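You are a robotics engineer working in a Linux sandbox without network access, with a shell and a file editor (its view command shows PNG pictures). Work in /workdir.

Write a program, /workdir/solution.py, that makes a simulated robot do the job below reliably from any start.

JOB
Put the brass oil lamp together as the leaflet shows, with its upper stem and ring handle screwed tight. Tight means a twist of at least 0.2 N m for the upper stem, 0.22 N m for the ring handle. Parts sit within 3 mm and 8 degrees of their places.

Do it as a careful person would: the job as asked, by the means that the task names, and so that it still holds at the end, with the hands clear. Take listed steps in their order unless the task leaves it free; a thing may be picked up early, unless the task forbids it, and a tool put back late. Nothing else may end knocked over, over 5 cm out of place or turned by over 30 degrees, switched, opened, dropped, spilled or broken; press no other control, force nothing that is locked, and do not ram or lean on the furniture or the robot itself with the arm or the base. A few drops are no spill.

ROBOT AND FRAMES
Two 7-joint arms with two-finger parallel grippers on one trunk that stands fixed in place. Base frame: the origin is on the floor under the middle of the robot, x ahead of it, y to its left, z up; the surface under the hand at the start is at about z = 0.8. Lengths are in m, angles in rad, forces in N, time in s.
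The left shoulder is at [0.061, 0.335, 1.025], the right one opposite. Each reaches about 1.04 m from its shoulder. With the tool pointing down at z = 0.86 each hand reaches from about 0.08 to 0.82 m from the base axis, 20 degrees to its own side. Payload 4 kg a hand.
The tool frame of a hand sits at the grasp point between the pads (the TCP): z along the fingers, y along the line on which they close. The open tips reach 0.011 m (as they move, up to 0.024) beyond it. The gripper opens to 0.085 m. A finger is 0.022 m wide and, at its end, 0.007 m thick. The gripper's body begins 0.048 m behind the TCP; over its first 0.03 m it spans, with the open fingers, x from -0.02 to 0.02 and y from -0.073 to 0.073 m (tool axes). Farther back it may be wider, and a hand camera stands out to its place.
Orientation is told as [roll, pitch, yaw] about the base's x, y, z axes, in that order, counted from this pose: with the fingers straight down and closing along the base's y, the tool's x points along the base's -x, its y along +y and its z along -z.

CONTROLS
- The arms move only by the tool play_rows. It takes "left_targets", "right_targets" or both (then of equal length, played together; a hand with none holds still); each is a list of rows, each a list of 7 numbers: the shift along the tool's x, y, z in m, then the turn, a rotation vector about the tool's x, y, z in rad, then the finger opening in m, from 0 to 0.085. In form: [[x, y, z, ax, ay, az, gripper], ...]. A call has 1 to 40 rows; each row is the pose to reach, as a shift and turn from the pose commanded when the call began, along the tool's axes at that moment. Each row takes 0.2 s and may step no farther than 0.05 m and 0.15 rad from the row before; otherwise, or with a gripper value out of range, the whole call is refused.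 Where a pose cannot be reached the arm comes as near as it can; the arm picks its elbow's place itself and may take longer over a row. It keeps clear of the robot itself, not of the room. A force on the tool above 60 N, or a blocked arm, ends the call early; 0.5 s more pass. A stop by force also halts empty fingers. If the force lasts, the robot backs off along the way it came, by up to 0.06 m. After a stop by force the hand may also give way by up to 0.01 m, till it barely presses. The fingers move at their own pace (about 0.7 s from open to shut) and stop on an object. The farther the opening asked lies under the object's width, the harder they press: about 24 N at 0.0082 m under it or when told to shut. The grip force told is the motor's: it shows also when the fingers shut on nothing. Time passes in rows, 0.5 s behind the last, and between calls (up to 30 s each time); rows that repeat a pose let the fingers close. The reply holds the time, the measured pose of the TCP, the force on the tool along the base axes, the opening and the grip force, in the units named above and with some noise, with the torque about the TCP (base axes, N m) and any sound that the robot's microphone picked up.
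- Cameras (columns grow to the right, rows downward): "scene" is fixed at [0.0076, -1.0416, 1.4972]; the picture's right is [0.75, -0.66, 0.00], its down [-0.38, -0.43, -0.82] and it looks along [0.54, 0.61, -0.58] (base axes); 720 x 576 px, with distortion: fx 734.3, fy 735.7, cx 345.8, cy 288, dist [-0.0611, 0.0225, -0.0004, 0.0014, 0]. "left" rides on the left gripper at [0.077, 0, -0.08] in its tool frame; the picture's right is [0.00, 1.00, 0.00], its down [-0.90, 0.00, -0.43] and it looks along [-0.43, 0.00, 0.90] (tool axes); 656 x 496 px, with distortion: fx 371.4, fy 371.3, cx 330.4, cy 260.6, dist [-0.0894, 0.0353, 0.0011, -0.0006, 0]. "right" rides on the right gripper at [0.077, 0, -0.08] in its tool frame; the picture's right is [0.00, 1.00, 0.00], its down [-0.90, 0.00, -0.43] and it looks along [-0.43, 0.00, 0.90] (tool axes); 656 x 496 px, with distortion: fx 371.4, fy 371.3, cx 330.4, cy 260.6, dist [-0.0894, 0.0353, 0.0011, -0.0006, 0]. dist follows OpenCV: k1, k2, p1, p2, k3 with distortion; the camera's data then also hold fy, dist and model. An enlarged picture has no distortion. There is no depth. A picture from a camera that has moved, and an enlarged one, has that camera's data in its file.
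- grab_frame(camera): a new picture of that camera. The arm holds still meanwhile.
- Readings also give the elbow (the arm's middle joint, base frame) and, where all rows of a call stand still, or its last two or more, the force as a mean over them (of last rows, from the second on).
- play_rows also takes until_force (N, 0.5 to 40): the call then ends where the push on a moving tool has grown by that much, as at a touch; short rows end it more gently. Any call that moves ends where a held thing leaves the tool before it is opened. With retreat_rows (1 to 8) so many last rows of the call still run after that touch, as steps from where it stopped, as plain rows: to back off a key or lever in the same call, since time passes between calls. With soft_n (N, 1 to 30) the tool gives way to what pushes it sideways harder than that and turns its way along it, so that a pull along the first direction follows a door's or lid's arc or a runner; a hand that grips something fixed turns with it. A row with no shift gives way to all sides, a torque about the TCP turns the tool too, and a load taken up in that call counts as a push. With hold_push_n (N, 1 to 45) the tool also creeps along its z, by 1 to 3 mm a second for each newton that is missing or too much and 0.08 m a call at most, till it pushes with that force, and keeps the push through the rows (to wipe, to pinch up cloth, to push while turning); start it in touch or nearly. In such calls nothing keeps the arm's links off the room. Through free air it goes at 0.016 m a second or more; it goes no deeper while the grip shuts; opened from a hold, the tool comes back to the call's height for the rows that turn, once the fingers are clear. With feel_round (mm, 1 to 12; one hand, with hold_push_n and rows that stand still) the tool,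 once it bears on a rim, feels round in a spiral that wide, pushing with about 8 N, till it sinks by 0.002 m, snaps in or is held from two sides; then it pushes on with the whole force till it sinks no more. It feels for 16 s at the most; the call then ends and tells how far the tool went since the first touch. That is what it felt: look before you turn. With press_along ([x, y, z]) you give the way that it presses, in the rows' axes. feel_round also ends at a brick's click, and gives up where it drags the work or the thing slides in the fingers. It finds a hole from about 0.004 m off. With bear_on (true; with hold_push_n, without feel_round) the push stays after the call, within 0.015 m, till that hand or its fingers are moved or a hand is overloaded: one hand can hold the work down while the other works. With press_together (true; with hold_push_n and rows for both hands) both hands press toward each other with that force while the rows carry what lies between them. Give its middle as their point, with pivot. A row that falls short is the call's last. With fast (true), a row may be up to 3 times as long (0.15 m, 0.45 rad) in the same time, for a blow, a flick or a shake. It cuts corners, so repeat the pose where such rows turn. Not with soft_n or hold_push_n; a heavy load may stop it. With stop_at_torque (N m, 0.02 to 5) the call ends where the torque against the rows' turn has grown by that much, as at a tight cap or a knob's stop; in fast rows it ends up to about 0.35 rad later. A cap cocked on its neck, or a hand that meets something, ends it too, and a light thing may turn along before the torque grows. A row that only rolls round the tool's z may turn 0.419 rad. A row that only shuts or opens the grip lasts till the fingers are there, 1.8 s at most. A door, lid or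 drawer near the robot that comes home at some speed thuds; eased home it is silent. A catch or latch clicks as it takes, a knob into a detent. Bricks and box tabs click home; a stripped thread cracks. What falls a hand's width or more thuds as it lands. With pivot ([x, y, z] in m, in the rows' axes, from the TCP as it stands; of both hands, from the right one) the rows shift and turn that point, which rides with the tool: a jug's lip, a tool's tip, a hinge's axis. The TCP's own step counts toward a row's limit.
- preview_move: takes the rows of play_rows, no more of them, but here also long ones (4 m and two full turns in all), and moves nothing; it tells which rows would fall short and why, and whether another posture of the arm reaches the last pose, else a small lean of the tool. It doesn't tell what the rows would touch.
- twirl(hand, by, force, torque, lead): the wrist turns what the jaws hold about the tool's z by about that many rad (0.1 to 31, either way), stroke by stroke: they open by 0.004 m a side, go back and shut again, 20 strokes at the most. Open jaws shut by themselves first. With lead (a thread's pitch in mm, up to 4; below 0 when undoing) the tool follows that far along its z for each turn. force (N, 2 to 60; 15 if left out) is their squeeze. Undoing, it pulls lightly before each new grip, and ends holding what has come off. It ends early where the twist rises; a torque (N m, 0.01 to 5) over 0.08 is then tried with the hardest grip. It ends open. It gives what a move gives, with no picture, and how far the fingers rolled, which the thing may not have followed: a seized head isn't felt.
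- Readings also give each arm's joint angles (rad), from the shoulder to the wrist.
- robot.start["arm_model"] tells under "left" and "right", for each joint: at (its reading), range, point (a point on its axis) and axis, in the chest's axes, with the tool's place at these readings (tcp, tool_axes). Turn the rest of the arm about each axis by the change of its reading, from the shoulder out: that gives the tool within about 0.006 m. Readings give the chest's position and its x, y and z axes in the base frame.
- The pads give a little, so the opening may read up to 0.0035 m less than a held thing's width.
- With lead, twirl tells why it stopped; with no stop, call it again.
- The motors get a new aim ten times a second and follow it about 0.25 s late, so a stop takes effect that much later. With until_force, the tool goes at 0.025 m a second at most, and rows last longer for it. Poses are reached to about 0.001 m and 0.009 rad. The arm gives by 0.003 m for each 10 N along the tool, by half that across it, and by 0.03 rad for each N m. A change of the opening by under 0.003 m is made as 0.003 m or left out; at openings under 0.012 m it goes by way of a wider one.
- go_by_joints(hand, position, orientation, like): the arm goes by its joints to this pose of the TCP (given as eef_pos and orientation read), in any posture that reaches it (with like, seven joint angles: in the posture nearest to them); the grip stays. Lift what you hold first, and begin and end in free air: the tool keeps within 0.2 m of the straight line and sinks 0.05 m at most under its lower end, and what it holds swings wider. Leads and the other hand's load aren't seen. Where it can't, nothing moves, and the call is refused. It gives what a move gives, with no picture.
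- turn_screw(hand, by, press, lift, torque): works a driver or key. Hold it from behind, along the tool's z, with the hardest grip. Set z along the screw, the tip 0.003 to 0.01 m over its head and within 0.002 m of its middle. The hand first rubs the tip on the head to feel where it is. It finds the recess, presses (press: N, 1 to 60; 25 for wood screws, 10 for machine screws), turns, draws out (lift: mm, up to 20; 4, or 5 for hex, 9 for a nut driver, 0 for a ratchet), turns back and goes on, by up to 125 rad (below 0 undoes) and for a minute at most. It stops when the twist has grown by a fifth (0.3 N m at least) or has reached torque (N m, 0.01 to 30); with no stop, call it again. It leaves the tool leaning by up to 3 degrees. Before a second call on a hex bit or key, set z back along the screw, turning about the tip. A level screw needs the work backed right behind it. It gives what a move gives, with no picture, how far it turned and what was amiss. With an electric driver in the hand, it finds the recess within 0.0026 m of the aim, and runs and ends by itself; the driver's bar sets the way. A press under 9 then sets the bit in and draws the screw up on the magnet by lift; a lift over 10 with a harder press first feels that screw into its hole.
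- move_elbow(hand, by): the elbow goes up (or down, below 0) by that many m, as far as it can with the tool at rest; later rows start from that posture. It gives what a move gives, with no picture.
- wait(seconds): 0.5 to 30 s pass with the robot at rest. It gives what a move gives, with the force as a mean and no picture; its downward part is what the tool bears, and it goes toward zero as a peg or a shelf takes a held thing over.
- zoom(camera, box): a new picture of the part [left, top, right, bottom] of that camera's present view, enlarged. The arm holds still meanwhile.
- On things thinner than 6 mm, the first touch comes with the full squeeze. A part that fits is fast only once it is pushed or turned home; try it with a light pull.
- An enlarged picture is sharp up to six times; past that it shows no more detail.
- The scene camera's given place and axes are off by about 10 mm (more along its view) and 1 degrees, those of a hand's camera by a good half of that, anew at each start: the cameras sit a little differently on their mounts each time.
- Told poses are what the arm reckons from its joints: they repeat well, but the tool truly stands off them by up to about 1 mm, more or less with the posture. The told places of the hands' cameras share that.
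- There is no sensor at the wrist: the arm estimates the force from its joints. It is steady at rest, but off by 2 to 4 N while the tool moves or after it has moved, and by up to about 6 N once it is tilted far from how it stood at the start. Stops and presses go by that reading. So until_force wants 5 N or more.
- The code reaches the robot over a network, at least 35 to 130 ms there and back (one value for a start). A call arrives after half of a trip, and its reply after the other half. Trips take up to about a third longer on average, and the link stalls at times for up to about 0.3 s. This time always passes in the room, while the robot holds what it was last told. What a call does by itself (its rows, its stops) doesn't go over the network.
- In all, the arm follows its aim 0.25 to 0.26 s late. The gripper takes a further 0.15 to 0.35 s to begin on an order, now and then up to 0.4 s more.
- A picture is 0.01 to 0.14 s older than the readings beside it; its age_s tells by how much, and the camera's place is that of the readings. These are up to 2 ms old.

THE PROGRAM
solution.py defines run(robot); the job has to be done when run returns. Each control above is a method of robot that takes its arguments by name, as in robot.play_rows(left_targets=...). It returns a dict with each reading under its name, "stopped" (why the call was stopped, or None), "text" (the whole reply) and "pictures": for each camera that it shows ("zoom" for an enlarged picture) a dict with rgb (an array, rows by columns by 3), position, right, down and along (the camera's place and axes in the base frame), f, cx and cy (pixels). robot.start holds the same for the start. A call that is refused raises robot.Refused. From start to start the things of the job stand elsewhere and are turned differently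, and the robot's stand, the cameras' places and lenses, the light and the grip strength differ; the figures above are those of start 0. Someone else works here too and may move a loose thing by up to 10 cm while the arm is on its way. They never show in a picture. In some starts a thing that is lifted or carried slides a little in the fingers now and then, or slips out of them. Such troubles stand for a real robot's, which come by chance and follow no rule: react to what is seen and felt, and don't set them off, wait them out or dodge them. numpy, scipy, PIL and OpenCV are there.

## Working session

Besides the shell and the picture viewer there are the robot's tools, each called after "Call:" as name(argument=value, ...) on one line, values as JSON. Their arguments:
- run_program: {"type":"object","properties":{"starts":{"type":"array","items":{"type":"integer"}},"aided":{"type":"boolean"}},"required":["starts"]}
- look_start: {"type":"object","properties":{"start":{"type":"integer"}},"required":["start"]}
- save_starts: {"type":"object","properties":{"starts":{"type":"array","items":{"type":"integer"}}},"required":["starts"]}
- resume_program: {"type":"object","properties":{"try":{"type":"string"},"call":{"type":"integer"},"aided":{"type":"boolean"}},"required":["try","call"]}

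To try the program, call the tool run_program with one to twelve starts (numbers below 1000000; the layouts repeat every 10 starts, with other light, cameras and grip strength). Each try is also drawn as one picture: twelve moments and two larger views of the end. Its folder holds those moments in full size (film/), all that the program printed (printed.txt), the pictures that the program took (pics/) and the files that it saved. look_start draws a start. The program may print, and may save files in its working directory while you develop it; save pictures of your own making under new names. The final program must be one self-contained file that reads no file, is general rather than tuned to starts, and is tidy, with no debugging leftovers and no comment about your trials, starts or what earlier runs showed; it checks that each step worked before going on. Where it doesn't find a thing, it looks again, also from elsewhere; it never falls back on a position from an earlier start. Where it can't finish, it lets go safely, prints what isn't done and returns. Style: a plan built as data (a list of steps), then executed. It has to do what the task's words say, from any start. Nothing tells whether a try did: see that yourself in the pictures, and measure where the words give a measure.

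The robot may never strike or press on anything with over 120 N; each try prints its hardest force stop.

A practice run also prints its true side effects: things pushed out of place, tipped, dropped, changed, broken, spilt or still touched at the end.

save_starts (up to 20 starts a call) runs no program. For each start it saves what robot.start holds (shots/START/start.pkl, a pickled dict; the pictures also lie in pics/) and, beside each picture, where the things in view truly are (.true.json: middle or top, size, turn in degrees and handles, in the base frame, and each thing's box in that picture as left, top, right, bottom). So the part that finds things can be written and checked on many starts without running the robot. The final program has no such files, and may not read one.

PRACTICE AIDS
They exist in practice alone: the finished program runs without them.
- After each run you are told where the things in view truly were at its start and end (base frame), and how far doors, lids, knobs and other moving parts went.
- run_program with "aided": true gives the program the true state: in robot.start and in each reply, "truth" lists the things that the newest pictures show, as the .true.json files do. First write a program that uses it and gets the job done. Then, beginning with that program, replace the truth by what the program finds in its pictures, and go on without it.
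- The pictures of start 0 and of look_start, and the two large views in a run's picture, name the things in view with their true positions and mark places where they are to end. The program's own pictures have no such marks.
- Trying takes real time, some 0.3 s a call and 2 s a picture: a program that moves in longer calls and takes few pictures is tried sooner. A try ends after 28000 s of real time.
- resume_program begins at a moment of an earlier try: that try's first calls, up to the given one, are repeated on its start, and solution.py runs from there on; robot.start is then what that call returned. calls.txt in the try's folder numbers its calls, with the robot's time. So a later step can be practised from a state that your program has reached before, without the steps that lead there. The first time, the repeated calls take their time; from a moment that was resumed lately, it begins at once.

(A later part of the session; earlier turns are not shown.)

View /workdir/tmp/o.png

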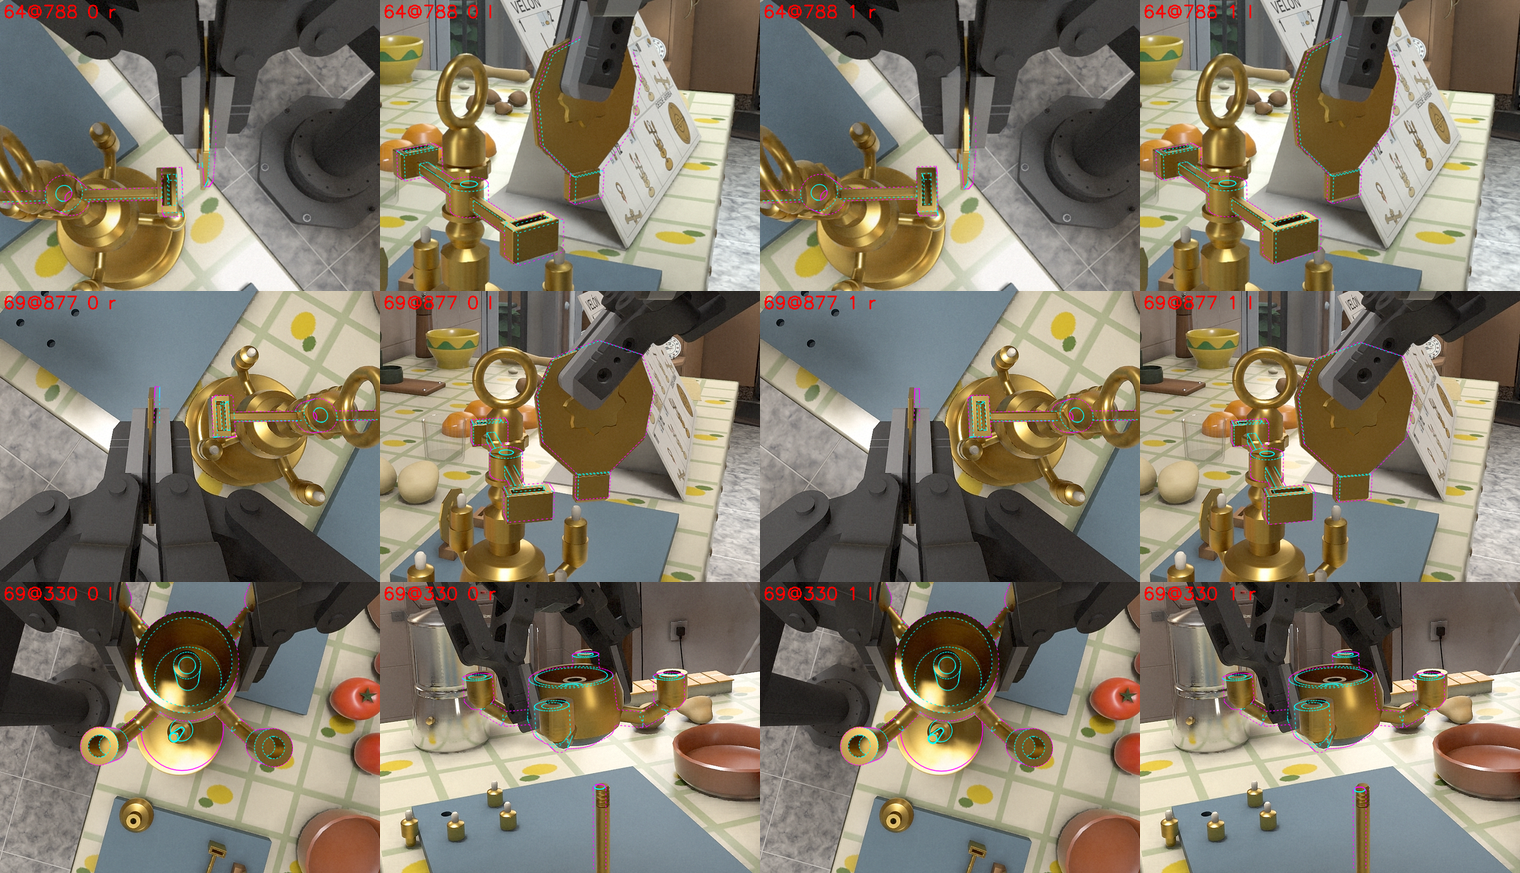

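```bash
cd /workdir && wc -l src/*.py && cat src/h_bench.py
```

```text
    92 src/a_math.py
    78 src/b_shapes.py
   174 src/c_parts.py
    62 src/d_view.py
   153 src/e_fit.py
    97 src/f_chain.py
   149 src/g_arm.py
   206 src/h_bench.py
   209 src/i_survey.py
   232 src/j_find.py
   235 src/k_grasp.py
    75 src/l_moves.py
   145 src/m_look.py
   328 src/n_handle.py
    57 src/o_place.py
   215 src/p_steps.py
    66 src/q_run.py
    91 src/x_dev.py
  2664 total


# ---------------------------------------------------------------- what stands on the table, and ways round it

MAT_THICKNESS = 14 * MM
SHADE_BLOCK = Shape(prism(oblong(8, 13.5), 0, 13))
FIELD_ORIGIN, FIELD_SIZE = np.array([0.36, -0.64]), np.array([0.70, 1.28])


class Bench:
    """The table with its mats, the lamp's parts and everything else that is in the way."""

    def __init__(self):
        self.table, self.edge = 0.8, (0.0, 0.0)
        self.mats, self.blocks, self.things = [], [], []
        self.clutter, self.spot, self.done, self.tried = np.empty((0, 3)), None, {}, []

    def part(self, kind):
        return next(thing for thing in self.things if thing.kind is kind)

    @property
    def loose(self):
        return [thing for thing in self.things if thing not in self.done.values()]

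    @property
    def missing(self):
        """The sorts of part whose place is not known, once for each piece."""
        return [kind for kind in KINDS for _ in range(kind.count - sum(thing.kind is kind for thing in self.things))]

    def add(self, thing):
        """Notes a part, and the block that holds it if it is a standing shade."""
        self.things.append(thing)
        T = pose(spin(heading(thing.T))[:3, :3], (*thing.T[:2, 3], self.table + MAT_THICKNESS))
        known = any(np.linalg.norm((block - T)[:2, 3]) < 0.01 for _, block in self.blocks)
        if thing.kind is SHADE and thing.T[2, 2] > 0.95 and not known:
            self.blocks.append((SHADE_BLOCK, T))

    def move(self, part, T):
        """Notes where a part stands; those that it bears go with it."""
        for thing in self.things:
            if thing.host is part:
                self.move(thing, T @ inv(part.T) @ thing.T)
        part.T = T

    def slide_lamp(self, by):
        foot = self.part(FOOT)
        self.move(foot, shifted(foot.T, by * (1, 1, 0)))

    def drop_lost(self):
        """Strikes off the parts that have gone astray and the steps done with them; gives those parts."""
        lost = [thing for thing in self.things if thing.lost]
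        self.things = [thing for thing in self.things if not thing.lost]
        self.done = {step: thing for step, thing in self.done.items() if thing not in lost}
        return lost

    def ground(self, points, border=3 * MM):
        """The height of the table or mat under these points."""
        unseen = (np.abs(points[..., 1]) > FIELD_SIZE[1] / 2) | (points[..., 0] > FIELD_ORIGIN[0] + FIELD_SIZE[0] - 0.05)
        height = self.table + np.where(points[..., 0] > np.polyval(self.edge, points[..., 1]) - 0.02, 0.33 * unseen, -0.15)
        for shape, T in self.mats:
            over = (np.abs(apply(inv(T), points)[..., :2]) < shape.high[:2] + border).all(-1)
            height[over] = self.table + MAT_THICKNESS
        return height

    def bodies(self, without=()):
        return self.mats + self.blocks + [thing.body for thing in self.things if thing not in without]

    def cloud(self, without=(), cell=3 * MM):
        bodies = self.bodies(without)[len(self.mats):]
        y = np.arange(-0.6, 0.6, 0.01)
        edges = [np.c_[np.polyval(self.edge, y) - 0.01, y, self.table + 0 * y]]
        edges += [apply(T, shape.edge_at[shape.edge_at[:, 2] > 0.013][::2]) for shape, T in self.mats]
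        return np.concatenate([self.clutter, *edges] + [apply(T, shape.cloud(cell)) for shape, T in bodies])

    def above_ground(self, tools, points):
        """For each tool pose, how high the lowest of these points of the tool stands."""
        at = points @ np.swapaxes(tools[:, :3, :3], 1, 2) + tools[:, None, :3, 3]
        return (at[..., 2] - self.ground(at)).min(1)


class Space:
    """The free space round one arm, as the bench stands now."""
    MARGIN = 22 * MM

    def __init__(self, bench, arm):
        self.bench, self.arm = bench, arm
        self.points = np.concatenate([bench.cloud([arm.load], 6 * MM), self.of_arm(arm.other, arm.other.q)])
        self.tree = cKDTree(self.points)
        self.load = apply(arm.hold, arm.load.kind.shape.cloud(8 * MM)) if arm.load else np.empty((0, 3))
        self.gap = max(arm.gap, arm.grip)
        self.headroom = max((kind.height for kind in bench.missing), default=0.0)

    @staticmethod
    def of_arm(arm, q, spare=0.0):
        """Points round an arm and its hand, with room to spare."""
        shell = unit([d for d in itertools.product((-1, 0, 1), repeat=3) if any(d)])
        links = arm.chain.spine(q[None])[0][:, None] + (0.075 + spare) * shell
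        hand = apply(arm.chain.forward(q[None])[0][0], hand_corners(WIDE_OPEN))[::3, None] + (0.035 + spare) * shell[::2]
        return thin_out(np.concatenate([links.reshape(-1, 3), hand.reshape(-1, 3)]), 0.015)

    def distance(self, points, most):
        return np.minimum(self.tree.query(points, distance_upper_bound=most)[0], most).min(-1, initial=most)

    def room(self, q):
        """For each posture, how far arm, hand and load stay from everything."""
        tools, spine = self.arm.chain.forward(q)[0], self.arm.chain.spine(q)
        load = self.load @ np.swapaxes(tools[:, :3, :3], 1, 2) + tools[:, None, :3, 3]
        return np.min([hand_room(tools, self.gap, self.points), self.distance(load, 0.03),
                       self.bench.above_ground(tools, np.r_[hand_corners(self.gap), self.load]) - self.headroom,
                       self.distance(spine, 0.1) - 0.06, (spine[..., 2] - self.bench.ground(spine)).min(1) - 0.06], 0)

    def raised(self, q):
        """Postures with the tool drawn back or lifted from where it is at q, and drawn in as far as the reach asks."""
        chain = self.arm.chain
        T = chain.forward(q[None])[0][0]
        inward = unit((apply(chain.chest, chain.shoulder) - T[:3, 3]) * (1, 1, 0))
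        rises = self.bench.table + np.array([0.12, 0.2, 0.3, 0.4]) - T[2, 3]
        for shift in [-0.06 * T[:3, 2], 0.04 * UP, *np.outer(rises[rises > 0.05], UP)]:
            for back in (0.0, 0.04, 0.09, 0.16):
                path = chain.follow(q, between(T, shifted(T, shift + back * inward), 0.06))
                if path is not None and np.isfinite(chain.strain(path[-1])):
                    yield path[-1]
                    break

    def scattered(self, start, goal, count=6000):
        """Postures strewn ever wider round the straight way from start to goal, clear of the trunk and over the table."""
        chain, chance = self.arm.chain, np.random.default_rng(len(self.arm.trail))
        q = start + (goal - start) * chance.random((count, 1)) + chance.normal(0, np.linspace(0.3, 0.8, count)[:, None], (count, 7))
        tools, _, joints = chain.forward(q)
        within = (np.abs(tools[:, :3, 3] - (0.6, 0.25 * chain.side, self.bench.table + 0.35)) < (0.28, 0.35, 0.25)).all(1)
        return q[np.isfinite(chain.strain(q)) & within & (joints[:, 5, 0] > 0.25) & (joints[:, 3, 1] * chain.side > 0.2)][:400]

    def route(self, start, goal):
        """Postures from start to goal between which the joints may go evenly, or None."""
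        chain = self.arm.chain
        ends = chain.forward(np.array([start, goal]))[0][:, :3, 3]
        at_ends = np.minimum(self.room(np.array([start, goal])) - 3 * MM, self.MARGIN)

        def advance(a, b):
            """The last posture with room round it on the way from a to b; near the ends less room will do."""
            q = np.linspace(a, b, 3 + int(np.abs(b - a) @ (30, 30, 25, 25, 14, 14, 5)))
            away = np.linalg.norm(chain.forward(q)[0][:, None, :3, 3] - ends, axis=-1)
            needed = np.minimum((at_ends + 0.1 * away).min(1), self.MARGIN)
            for first in range(1, len(q), 12):
                tight = self.room(q[first:first + 12]) < needed[first:first + 12]
                if tight.any():
                    return q[max(first + tight.argmax() - 2, 0)]
            return b

        def grow(tree, target):
            way = min(tree, key=lambda way: effort(way[-1], target))
            tree.append([*way, advance(way[-1], target)])
            return tree[-1]

        def shortened(way):
            far = next(k for k in range(len(way) - 1, 0, -1) if k == 1 or advance(way[0], way[k]) is way[k])
            return [way[0], *(shortened(way[far:]) if far < len(way) - 1 else way[-1:])]

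        if advance(start, goal) is goal:
            return [start, goal]
        trees = [[[end]] + [[end, q] for q in self.raised(end) if advance(end, q) is q] for end in (start, goal)]
        for out, home in sorted(itertools.product(*trees), key=lambda pair: way_length(pair[0] + pair[1][::-1]))[1:]:
            if advance(out[-1], home[-1]) is home[-1]:
                return out + home[::-1]
        for target in (*self.raised((start + goal) / 2), *self.arm.trail[:-7:-1], *self.scattered(start, goal)):
            for side in (0, 1):
                grown = grow(trees[side], target)
                met = grow(trees[1 - side], grown[-1])
                if met[-1] is grown[-1]:
                    return shortened((grown + met[-2::-1])[::1 - 2 * side])
        return None


def way_length(postures):
    return sum(effort(a, b) + 0.3 for a, b in zip(postures, postures[1:]))


def effort(a, b):
    """A measure of the way between postures."""
    return np.linalg.norm((b - a) * (1, 1, 1, 1, 0.7, 0.7, 0.5), axis=-1)


def go_evenly(arm, goal):
    """Takes the arm to a posture with all joints moving evenly: by rows if it is near, else by the joints."""
    start = arm.q
    arm.trail.append(start)
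    pieces = int(np.ceil(np.abs(goal - start) @ (1, 1, 1, 1, 0.6, 0.6, 0.2) / 2.5))
    for q in np.linspace(start, goal, pieces + 1)[1:]:
        tools = arm.chain.forward(np.linspace(arm.q, q, 3 + int(10 * np.abs(q - arm.q).sum())))[0]
        tools = shifted(tools, arm.T[:3, 3] - tools[0, :3, 3])
        by_rows = arm.chain.follow(arm.q, tools[1::3]) if np.abs(q - arm.q).max() < 0.9 else None
        if by_rows is None or np.abs(by_rows[-1] - q).max() > 0.2:
            with contextlib.suppress(Refusal):
                arm.swing_to(q)
                continue
        arm.rows(spaced(tools))


def spaced(tools, step=0.03, turn=0.11):
    """Poses along a path, as far apart as a row may go."""
    D = inv(tools[:-1]) @ tools[1:]
    length = np.maximum(np.linalg.norm(D[:, :3, 3], axis=1) / step, np.linalg.norm(rotvec(D[:, :3, :3]), axis=1) / turn)
    total = np.r_[0, np.cumsum(length + 1e-6)]
    at = np.linspace(0, total[-1], int(total[-1]) + 2)[1:]
    return pose(Slerp(total, Rotation.from_matrix(tools[:, :3, :3]))(at).as_matrix(),
                np.stack([np.interp(at, total, tools[:, k, 3]) for k in range(3)], 1))
```

```bash
cd /workdir && cat src/l_moves.py && cat src/g_arm.py
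```

```text
# ---------------------------------------------------------------- getting about and choosing where to look from

OUTLOOKS = tool_pose((0, 0, 0), *np.reshape(np.meshgrid(np.arange(16) * np.pi / 8,
                                                       np.array([-50, -30, -10, 15, 35, 55, 75]) * DEG), (2, -1)))
CLEAR_OF_FINGERS = unit((0, -0.2, 1))


def travel(bench, arm, q):
    """Takes an arm round everything to a posture; one that it fails to get to is shunned from then on."""
    route = Space(bench, arm).route(arm.q, q)
    try:
        if route is None:
            raise Trouble("there is no free way for the arm")
        for node in route[1:]:
            go_evenly(arm, node)
    except Trouble as trouble:
        arm.shunned += [] if isinstance(trouble, Slip) else [q]
        raise


def make_way(bench, arm):
    if effort(arm.q, arm.rest) > 0.25:
        travel(bench, arm, arm.rest)


def posture_for(arm, tool):
    """An easy posture near the present one that reaches a pose, or None."""
    (q,), (costs,) = arm.chain.postures(tool[None])
    best = np.argmin(costs + 0.15 * effort(q, arm.q))
    path = arm.chain.follow(q[best], [tool]) if np.isfinite(costs[best]) else None
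    return None if path is None else path[-1]


def vantages(bench, arm, centre, radius, distances, worth, without=(), haste=0.35):
    """Free postures in which an arm's camera sees the ball about centre, the best first.

    worth gives a cost for each direction from there to the camera.
    """
    cameras = OUTLOOKS @ CAMERA
    towards, points = -cameras[:, :3, :3] @ CLEAR_OF_FINGERS, bench.cloud([*without, arm.load], 6 * MM) - centre
    along = points @ towards.T
    in_the_way = (along > radius) & (along < max(distances)) & ((points ** 2).sum(1)[:, None] - along ** 2 < (0.8 * radius) ** 2)
    cost = worth(towards) + 3 * np.minimum(in_the_way.sum(0) * (3 * MM / radius) ** 2, 1)
    tools = np.concatenate([shifted(OUTLOOKS, centre + distance * towards - cameras[:, :3, 3]) for distance in distances])
    q, strain = arm.chain.postures(tools)
    cost = np.concatenate([cost + 0.3 * n for n in range(len(distances))])
    cost += 12 * np.maximum((centre[1] - tools[:, 1, 3]) * SIDE[arm.hand], 0)
    total = strain + haste * effort(q, arm.q) + cost[:, None]
    space = Space(bench, arm)
    for k in np.argsort(total.min(1))[:min(40, np.isfinite(total.min(1)).sum())]:
        path = arm.chain.follow(q[k, total[k].argmin()], tools[k:k + 1])
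        if path is not None and space.room(path)[0] > Space.MARGIN:
            yield path[0]


def look_from(bench, arm, postures):
    """Goes to the first of these postures to which there is a free way; tells whether there was one."""
    space = Space(bench, arm)
    for q in itertools.islice(postures, 5):
        route = space.route(arm.q, q)
        if route:
            for node in route[1:]:
                go_evenly(arm, node)
            return True
    return False


def choose_rest(bench, arm, spot):
    """Has an arm wait from now on at its own side, where its camera watches the lamp at this spot."""
    wanted = unit((-0.3, SIDE[arm.hand], 0.55))
    places = vantages(bench, arm, spot + 0.18 * UP, 0.03, (0.38, 0.42), lambda towards: 4 * angle_between(towards, wanted),
                      [bench.part(FOOT)], haste=0.0)
    arm.rest = next(places, arm.rest)


# ---------------------------------------------------------------- one arm of the robot

class Trouble(Exception):
    """A move or a check went wrong."""


class Slip(Trouble):
    """The held thing has left the fingers."""


class Refusal(Trouble):
    """The robot would not do as it was told, and has not moved."""


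TOOL_DOWN = np.diag([-1.0, 1.0, -1.0])
LOST_HOLD = "left the tool"


def tool_pose(p, yaw, tilt):
    """The tool leaning toward the heading yaw by tilt, with its camera on the upper side."""
    R = spin(np.add(yaw, np.pi))[..., :3, :3] @ TOOL_DOWN @ rot(np.multiply.outer(tilt, EY))
    return pose(R, p)


def between(A, B, step, turn=0.12):
    """Evenly spaced poses on the straight way from A to B, without A."""
    shift, twist = B[:3, 3] - A[:3, 3], rotvec(B[:3, :3] @ A[:3, :3].T)
    count = int(max(1, np.ceil(np.linalg.norm(shift) / step), np.ceil(np.linalg.norm(twist) / turn)))
    share = np.arange(1, count + 1)[:, None] / count
    return pose(rot(share * twist) @ A[:3, :3], A[:3, 3] + share * shift)


class Arm:
    def __init__(self, robot, hand, readings):
        self.robot, self.hand, self.readings = robot, hand, readings
        chest = pose(np.array(readings["chest axes"]).T, readings["chest position"])
        self.chain = Chain(readings["arm_model"][hand], chest, SIDE[hand])
        self.lens = {key: readings["pictures"][hand][key] for key in ("f", "cx", "cy", "dist")}
        self.mount, self.camera_offset, self.offset = np.eye(4), np.zeros(3), np.zeros(3)
        self.grip, self.gain = WIDE_OPEN, np.ones(3, np.float32)
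        self.trail, self.shunned = [], []
        self.load = self.hold = self.origin = self.stance = self.other = self.rest = None

    def read(self, name):
        return np.array(self.readings[f"{self.hand}_{name}"])

    @property
    def told(self):
        return pose(Rotation.from_euler("xyz", self.read("orientation")).as_matrix() @ TOOL_DOWN, self.read("eef_pos"))

    @property
    def T(self):
        return shifted(self.told, self.offset)

    @property
    def q(self):
        return self.read("joint angles")

    @property
    def gap(self):
        return float(self.read("finger_gap"))

    @property
    def body(self):
        return finger_shape(round(self.gap / MM), None), self.T

    @property
    def roll_left(self):
        """How far the last joint can still roll the tool clockwise."""
        return self.chain.limit[6, 1] - self.q[6] * np.sign(self.chain.axes[6] @ self.chain.home[:3, 2])

    def call(self, control, **arguments):
        """Uses a control, and checks that nothing has stopped it but what was asked to."""
        try:
            reply = getattr(self.robot, control)(**arguments)
        except self.robot.Refused as refusal:
            raise Refusal(f"{control} was refused: {refusal}") from None
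        self.readings.update({key: value for key, value in reply.items() if key != "pictures"})
        stopped, thing = reply.get("stopped") or "", self.load
        if thing:
            thing.T = self.T @ self.hold
            if LOST_HOLD in stopped or (self.gap < 2 * MM and thing.kind is not SHADE):
                self.load, thing.lost = None, True
                raise Slip(f"the {thing.kind.name} slipped out of the fingers")
        if stopped and LOST_HOLD not in stopped and not {"until_force", "stop_at_torque", "feel_round"} & set(arguments):
            raise Trouble(f"the {self.hand} arm was stopped: {stopped}")
        return reply

    def play(self, steps, **options):
        """Plays rows of shifts and turns; tells whether a touch or a twist ended them."""
        rows = np.c_[steps, np.full(len(steps), self.grip)].tolist()
        stopped = self.call("play_rows", **{f"{self.hand}_targets": rows}, **options)["stopped"]
        return bool(stopped) and LOST_HOLD not in stopped

    def rows(self, tools, **options):
        """Takes the tool through these poses; tells whether a touch stopped it."""
        for first in range(0, len(tools), 40):
            D = inv(tools[first - 1] if first else self.T) @ tools[first:first + 40]
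            if self.play(np.c_[D[:, :3, 3], rotvec(D[:, :3, :3])], **options):
                return True
        if np.linalg.norm((tools[-1] - self.T)[:3, 3]) > 12 * MM:
            raise Trouble(f"the {self.hand} arm fell short")
        return False

    def line(self, goal, step=0.02, **options):
        return self.rows(between(self.T, goal, step), **options)

    def roll(self, by, step, **options):
        """Turns the tool about its own axis; tells whether a twist stopped it."""
        angles = np.linspace(0, by, 1 + int(np.ceil(abs(by) / step)))[1:]
        return self.play(np.outer(angles, (0, 0, 0, 0, 0, 1)), **options)

    def fingers(self, opening):
        opening = float(np.clip(opening, 0, WIDE_OPEN))
        if opening != self.grip:
            self.grip = opening
            self.play(np.zeros((1, 6)))
            if self.readings["stopped"]:
                self.play(np.zeros((1, 6)))

    def swing_to(self, q):
        """Goes by the joints to this posture."""
        T = self.chain.forward(q[None])[0][0]
        angles = Rotation.from_matrix(T[:3, :3] @ TOOL_DOWN).as_euler("xyz")
        self.call("go_by_joints", hand=self.hand, position=T[:3, 3].tolist(), orientation=angles.tolist(), like=q.tolist())

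    def correct(self, view):
        view.T = shifted(view.told @ self.mount, self.camera_offset + self.offset)
        view.tool, view.gain = shifted(view.told_tool, self.offset), self.gain
        return view

    def frame(self):
        picture = self.call("grab_frame", camera=self.hand)["pictures"][self.hand]
        return self.correct(View(picture, self.hand, self.gap, self.told))

    def zoom(self, centre, radius):
        """An enlarged picture of the ball about centre."""
        lens, size = self.lens, np.array([656, 496])
        x = apply(inv(self.T @ CAMERA @ self.mount), centre)
        uv = x[:2] / max(x[2], 0.03)
        spread = min(uv @ uv, 1.5)
        uv = uv * (1 + lens["dist"][0] * spread + lens["dist"][1] * spread ** 2) * lens["f"] + (lens["cx"], lens["cy"])
        half = np.clip(lens["f"] * radius / max(x[2], 0.03), 41, 248) * size / size[1]
        uv = np.clip(uv, half, size - half)
        box = np.r_[uv - half, uv + half].round().astype(int).tolist()
        picture = self.call("zoom", camera=self.hand, box=box)["pictures"]["zoom"]
        return self.correct(View(picture, self.hand, self.gap, self.told))
```

```bash
cd /workdir && cat src/n_handle.py
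```

```text
# ---------------------------------------------------------------- measuring parts in the hand and on the lamp

SWELL = 0.3 * MM
IN_HAND = (1.5 * MM, 0.4 * MM, 1.5 * MM, 0.015, 0.1, 0.015)
SEATED = (1.5 * MM, 1.5 * MM, 1.5 * MM, 0.04, 0.04, 0.05)
SLIDES = np.array([pose(rot(EY * turn), (x, 0, z)) for x, z, turn in itertools.product((-7 * MM, 0, 7 * MM), (0, 8 * MM), (-0.25, 0, 0.25))])


def standing(thing, shift=2.5 * MM, rise=1 * MM):
    """A guess at a thing that can only have shifted and turned on its spot."""
    return Guess(*thing.body, (shift, shift, rise, 1e-4, 1e-4, 0.1 if thing.kind.turns else 1e-4), swell=SWELL)


def twists(thing):
    """Poses to which a standing thing may have been turned."""
    turns = np.arange(0.15, np.pi / thing.kind.turns, 0.15) if thing.kind.turns else ()
    return [thing.T @ spin(side * turn) for turn in turns for side in (1, -1)]


def fit_again(guess, starts, views, others, drifts):
    """The guess, or one fitted from another of these starts that the pictures bear out clearly better."""
    best = guess
    for T in starts if guess.support < 0.5 else ():
        other = replace(guess, T=T)
        fit([other], views, others, (5, 3, 1.5, 0.8), drifts)
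        best = other if other.support > max(best.support, guess.support + 0.08) and other.shown.sum() > 0.5 * guess.shown.sum() else best
    return best


def departure(before, thing, after):
    """How far a thing's surface has gone from one pose to another, at the most."""
    points = thing.kind.shape.cloud(6 * MM)
    if not thing.kind.turns:
        after = after @ spin(-heading(inv(before) @ after))
    return np.linalg.norm(apply(after, points) - apply(before, points), axis=1).max()


def sight(bench, arm, host, mouth):
    """Measures with both cameras how the held thing sits in the fingers and where its host stands.

    Gives the larger change, or None if the pictures don't show the thing.
    """
    thing = arm.load
    views = [zoom_on(eye, np.r_[thing.corners, mouth + 0.012 * np.r_[np.eye(3), -np.eye(3)]], 4 * MM) for eye in (arm, arm.other)]
    [keep(v, "sight", kind=thing.kind.name, T=thing.T, tool=arm.T, host=host.kind.name, H=host.T, others=[(t.kind.name, t.T) for t in bench.things if t not in (thing, host)]) for v in views]  # dev
    others, drifts = [*bench.bodies([thing, host]), *fingers_in(views[0])], (0.0, 1.5 * MM)
    held, lamp = Guess(*thing.body, IN_HAND, arm.T, SWELL), standing(host, 1 * MM, 0.7 * MM)
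    fit([held, lamp], views, others, (4, 2.5, 1.5, 0.8, 0.5), drifts)
    if min(held.support, lamp.support) < 0.5:
        note("poor sight", held.borne / held.shown, lamp.borne / lamp.shown)  # dev
        held = fit_again(held, arm.T @ SLIDES @ arm.hold, views, [*others, host.body], drifts)
        lamp = fit_again(lamp, twists(host), views, [*others, (held.shape, held.T)], drifts)
        fit([held, lamp], views, others, (2.5, 1.5, 0.8, 0.5), drifts)
    D = inv(arm.T) @ held.T @ inv(thing.T) @ arm.T  # dev
    note("sight", thing.kind.name, held.borne / held.shown, D[:3, 3] / MM, rotvec(D[:3, :3]) / DEG, "lamp", lamp.borne / lamp.shown, (lamp.shown / MM).round(), (lamp.T - host.T)[:3, 3] / MM, heading(lamp.T @ inv(host.T)) / DEG)  # dev
    if lamp.shown.sum() > 30 * MM and lamp.support < 0.3:
        check_seats(bench, {eye.hand: eye for eye in (arm, arm.other)}, [host])
        raise Trouble(f"the {host.kind.name} is not where it was")
    if not held.clear:
        return None
    stands = lamp.T if lamp.clear else host.T
    change = max(departure(thing.T, thing, held.T), departure(host.T, host, stands))
    arm.hold, thing.T = inv(arm.T) @ held.T, held.T
    bench.slide_lamp((stands - host.T)[:3, 3])
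    bench.move(host, stands)
    return change


def astray(bench, arms, things, views):
    """Measures the lamp in these views; gives the things that they don't show in their seats, with how much they show of each."""
    hosts, hands = [thing.host for thing in things], [arm.body for arm in arms.values()]
    shown = [thing for thing in dict.fromkeys([*bench.done.values(), *things]) if thing in things or (thing and thing in hosts)]
    bearers = [thing for thing in shown if thing in hosts or thing.kind in (FOOT, FONT, BAR)]

    def fitted():
        guesses = {thing: standing(thing, 0.4 * MM) if thing in bearers else Guess(*thing.body, SEATED, swell=SWELL) for thing in shown}
        slid = fit(list(guesses.values()), views, bench.bodies(shown) + hands, (4, 2.5, 1.5, 0.8), 1.5 * MM, 2.5 * MM)
        note("slid", slid / MM)  # dev
        bench.slide_lamp(slid * any(guesses[thing].clear for thing in bearers))
        return guesses

    guesses = fitted()
    for thing in bearers:
        guess = fit_again(guesses[thing], twists(thing), views, bench.bodies([thing]) + hands, 1.5 * MM)
        if guess.clear and departure(thing.T, thing, guess.T) > 3 * MM:
            note("shoved", thing.kind.name, (guess.T - thing.T)[:3, 3] / MM, heading(guess.T @ inv(thing.T)) / DEG)  # dev
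            bench.move(thing, guess.T)
            guesses = fitted()
    [keep(v, "check", others=[(t.kind.name, t.T) for t in bench.things], fitted=[(t.kind.name, g.T) for t, g in guesses.items()]) for v in views]  # dev
    doubtful = {}
    for thing, guess in guesses.items():
        off = apply(guess.T, thing.kind.shape.middle) - thing.middle
        note("check", thing.kind.name, guess.borne / guess.shown, (guess.shown / MM).round(), off / MM, rotvec(guess.T[:3, :3] @ thing.T[:3, :3].T) / DEG)  # dev
        if guess.clear and thing in bearers:
            bench.move(thing, guess.T)
        if thing in things and not (guess.clear and (thing in bearers or np.linalg.norm(off[:2]) < 4 * MM) and abs(off[2]) < 2.8 * MM):
            doubtful[thing] = guess.shown.max()
    return doubtful


def check_seats(bench, arms, needed):
    """Checks that these parts sit on the lamp, and so do the loosely held ones in sight; looks closer where in doubt."""
    things = [thing for thing in bench.things if thing in needed or (thing.host and thing.kind in (WICK, BAR, SHADE))]
    views = [zoom_on(arm, np.concatenate([thing.corners for thing in things]), 15 * MM) for arm in arms.values()]
    sites = {thing: Site(thing.middle, thing.kind.shape.radius + 0.025, [thing.kind])
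             for thing, shown in astray(bench, arms, things, views).items() if thing in needed or shown > 45 * MM}
    examine(bench, arms, list(sites.values()))
    for thing, site in sites.items():
        thing.lost = not site.views or bool(astray(bench, arms, [thing], site.views))
    lost = [thing.kind.name for thing in sites if thing.lost]
    if lost:
        raise Trouble(f"not in its seat: {', '.join(lost)}")


# ---------------------------------------------------------------- taking and putting down

def creep(arm, goal, pace, force):
    """Goes straight to a pose by so much a row; tells whether a touch stopped it."""
    return arm.line(goal, pace, until_force=force)


def withdraw(arm):
    """Draws a hand straight out of a tight place: upward with its load, or else open and the way it came."""
    stance, arm.stance = arm.stance, None
    if stance and arm.load:
        arm.line(shifted(arm.T, (stance.above - arm.T)[2, 3] * UP), 0.008)
    elif stance:
        arm.fingers(stance.opening)
        arm.line(shifted(arm.T, (stance.back - stance.tool)[:3, 3]), 0.012)


def reach_round(bench, arm, thing, stance, eyes, rise):
    """Brings the open fingers round a thing, after a last look at it."""
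    if not arm.other.stance:
        make_way(bench, arm.other)
    arm.fingers(stance.opening)
    travel(bench, arm, stance.q_back)
    arm.line(stance.back)
    guess, views = standing(thing, rise=rise), [zoom_on(eye, thing.corners) for eye in eyes]
    [keep(v, "close", kind=thing.kind.name, T=thing.T) for v in views]  # dev
    guess.slack = (*guess.slack[:5], 0.1 if thing.kind.turns or thing.T[2, 2] < 0.99 else 1e-4)
    fit([guess], views, bench.bodies([thing]) + fingers_in(views[0]), (4, 2.5, 1.5, 0.8), (0.0, 1.5 * MM)[:len(views)])
    change, moved = guess.T @ inv(thing.T), departure(thing.T, thing, guess.T)
    note("pick", thing.kind.name, arm.hand, guess.borne / guess.shown, (guess.shown / MM).round(), (apply(change, thing.middle) - thing.middle) / MM, heading(change) / DEG)  # dev
    if guess.clear:
        bench.move(thing, guess.T)
    elif thing.host:
        check_seats(bench, {eye.hand: eye for eye in eyes}, [thing])
    else:
        thing.lost = True
    if not guess.clear or moved > 6 * MM:
        raise Trouble(f"the {thing.kind.name} is not where it was")
    arm.line(change @ stance.back)
    arm.stance = stance
    if creep(arm, change @ stance.tool, 5 * MM, 12):
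        thing.lost = not thing.host
        raise Trouble(f"the fingers met something on the way to the {thing.kind.name}")


def pick(bench, transfer):
    arm, thing, stance = transfer.arm, transfer.thing, transfer.pick
    bench.tried.append((thing.kind, arm.hand, transfer.hold))
    reach_round(bench, arm, thing, stance, [arm], 0.2 * MM)
    arm.fingers(0)
    note("gripped", arm.gap / MM, transfer.width / MM, arm.read("finger_force"))  # dev
    if abs(arm.gap - transfer.width) > 4.5 * MM:
        thing.lost = True
        raise Trouble(f"the fingers missed the {thing.kind.name}")
    arm.load, arm.hold = thing, inv(stance.tool) @ stance.part
    arm.origin = arm.T @ arm.hold
    withdraw(arm)


def let_go(arm):
    arm.load = None
    withdraw(arm)


def carry(bench, arm, stance):
    make_way(bench, arm.other)
    travel(bench, arm, stance.q_above)
    arm.line(stance.above)


def set_down(bench, arm, stance):
    """Carries the held thing to a place on the table, lowers it till it rests there and lets go."""
    carry(bench, arm, stance)
    arm.stance = stance
    creep(arm, shifted(stance.part @ inv(arm.hold), -1 * MM * UP), 2 * MM, 7)
    arm.load.T = stance.part
    let_go(arm)


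def stance_with_load(bench, arm, goal):
    """The best way to put down at a goal what an arm holds, as it holds it; or None."""
    return Stances(bench, arm, arm.load, goal, inv(arm.hold)[None], [arm.gap]).best(0)


# ---------------------------------------------------------------- sliding a part into its seat

def poor_sight(tools):
    """A cost for tool poses whose camera looks upward, or along the line on which the other hand's camera looks."""
    along = tools[..., :3, :3] @ unit(-CAMERA[:3, 3])
    return ramp(np.abs(along[..., 1]), 0.65, 0.9) + 0.6 * ramp(along[..., 2], -0.1, 0.3)


def showing_pose(bench, arm, mouth):
    """The nearest free pose beside the present one at which the held thing does not hide mouth from the hand's camera."""
    own = np.r_[apply(arm.hold, arm.load.kind.shape.cloud(3 * MM)), finger_shape(round(arm.gap / MM)).cloud(3 * MM)]
    ways = spin(np.arange(12) * np.pi / 6)[:, :3, 0]
    space = Space(bench, arm)
    for T in shifted(arm.T, np.concatenate([[np.zeros(3)], *(ways * r for r in np.arange(0.01, 0.09, 0.006))])):
        local = apply(inv(T), mouth) - CAMERA[:3, 3]
        if angle_between(own - CAMERA[:3, 3], local).min() * np.linalg.norm(local) > 11 * MM:
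            path = arm.chain.follow(arm.q, between(arm.T, T, 0.015))
            if path is not None and space.room(path).min() > 5 * MM:
                return T
    return arm.T


def feel_for_mouth(arm):
    """Has a part that bears on the rim of its seat feel round for the way in; tells whether it sank."""
    height = arm.T[2, 3]
    arm.play(np.zeros((2, 6)), hold_push_n=5, feel_round=3, press_along=(-arm.T[2, :3]).tolist())
    note("felt", (arm.T[2, 3] - height) / MM)  # dev
    return arm.T[2, 3] < height - 2 * MM


def slide_in(arm, stance, tool, depth, short):
    """Lowers the held part by depth towards the tool pose at which it is seated, stopping short of it; tells whether it went in."""
    arm.line(shifted(tool, (depth + 10 * MM) * UP), 0.01)
    arm.stance = stance
    arm.line(shifted(tool, (depth + 4 * MM) * UP), 2 * MM)
    note("over", (arm.T - tool)[:3, 3] / MM - (0, 0, depth / MM + 4))  # dev
    touched = creep(arm, shifted(tool, max(depth - 8 * MM, short) * UP), 1 * MM, 6)
    note("entry", touched, (arm.T - tool)[:3, 3] / MM - (0, 0, depth / MM))  # dev
    if touched and arm.load.kind is SHADE:
        keep(arm.other.zoom(arm.load.T[:3, 3], 0.03), "watch")  # dev
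        touched = not feel_for_mouth(arm)
        tool = shifted(tool, (arm.T - tool)[:3, 3] * (1, 1, 0))
    if not touched and (arm.T - tool)[2, 3] > short + 1 * MM:
        touched = creep(arm, shifted(tool, short * UP), 3 * MM if depth > 20 * MM else 1 * MM, 10)
        note("slide", touched, (arm.T - tool)[:3, 3] / MM)  # dev
    keep(arm.other.zoom(arm.load.middle, 0.04), "watch")  # dev
    return not touched or (arm.T - tool)[2, 3] < min(short + 4 * MM, depth - 4 * MM)


# ---------------------------------------------------------------- screwing

PITCH = 1.25 * MM


@dataclass
class Thread:
    """How a part is screwed. Lengths are in mm, twists in N m.

    width: what the pads hold; span: what the open fingers turn round; height: the TCP's over the part's underside;
    pace: the roll in each row while the part runs free; steadied: whether the other hand holds the font meanwhile.
    """
    width: float
    span: float
    height: float
    pace: float
    least_twist: float
    most_twist: float
    steadied: bool = False


class Winder:
    """A hand that stands over a threaded part with its open fingers round it, and follows it down to its seat."""

    def __init__(self, arm, thread, seat):
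        self.arm, self.thread = arm, thread
        self.axis, self.height, self.lowest = arm.T[:2, 3], arm.T[2, 3], seat[2] + thread.height * MM

    def stroke(self, grip, by, pace, limit):
        """Grips, rolls clockwise and opens again; tells whether a twist of limit stopped the roll."""
        arm = self.arm
        if arm.roll_left < min(by + 0.4, np.pi - 0.3):
            arm.roll(-np.pi, 0.4)
            arm.line(pose(arm.T[:3, :3], (*self.axis, max(self.height, self.lowest))))
        arm.fingers(grip)
        if abs(arm.gap - self.thread.width * MM) > 4.5 * MM:
            raise Trouble("the fingers have lost the part that they turn")
        start = arm.T
        stopped = arm.roll(min(by, arm.roll_left - 0.4), pace, stop_at_torque=limit)
        turned = angle_between(start[:3, 0], arm.T[:3, 0])
        self.height -= PITCH * turned / (2 * np.pi)
        if turned > 2.4:
            self.axis = (start + arm.T)[:2, 3] / 2
        moment, gap, force, z = arm.read("moment")[2], arm.gap, arm.read("finger_force"), arm.T[2, 3]  # dev
        arm.fingers(arm.stance.opening)
        note("wring", by, limit, stopped, turned, "twist", moment - arm.read("moment")[2], self.axis / MM, (z - self.lowest) / MM, (self.height - self.lowest) / MM, gap / MM, force)  # dev
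        spy(arm)  # dev
        return stopped

    def holds(self, twist):
        """Gives a short turn with the hardest grip; tells whether the part stood up to this twist."""
        return self.stroke(0.0, 0.6, 0.03, twist)

    def tighten(self):
        """Turns a seated part as tight as the pads can without harm; tells whether that is well over what is needed."""
        enough, most = self.thread.least_twist + 0.05, self.thread.most_twist
        return self.holds(enough) and (self.holds(most) or self.holds(enough))

    def wind_home(self):
        """Turns the part by half turns with a light grip till it seats, then tightens it; tells whether it got tight."""
        thread = self.thread
        for _ in range(20):
            stopped = self.stroke((thread.width - 3) * MM, np.pi, thread.pace, thread.least_twist + 0.05)
            if self.height - self.lowest < (1.2 if stopped else -0.3) * PITCH and self.tighten():
                return True
        return False


def steady_font(bench, arm):
    """Has a hand hold the font by one of its cups, from the side, so that it does not rattle on its rod."""
    font, width = bench.part(FONT), 18 * MM
    yaws, tilts = np.reshape(np.meshgrid(np.pi + np.arange(-40, 41, 10) * DEG, np.array([80, 90]) * DEG), (2, -1))
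    holds = tool_pose((CUP_RADIUS, 0, 29 * MM), yaws, tilts) @ pose(p=(6 * MM - fingertip(width)) * UP)
    stances = Stances(bench, arm, font, Goal(font.T @ look_alikes(FONT), 0.0), holds, [width + 3 * MM] * len(holds))
    stance = min(filter(None, map(stances.best, range(len(holds)))), key=lambda stance: stance.cost, default=None)
    note("steady", stance and (stance.cost, stance.tool[:3, 2], stance.opening))  # dev
    if stance:
        reach_round(bench, arm, font, stance, [arm], 0.2 * MM)
        arm.fingers(width - 3 * MM)
```

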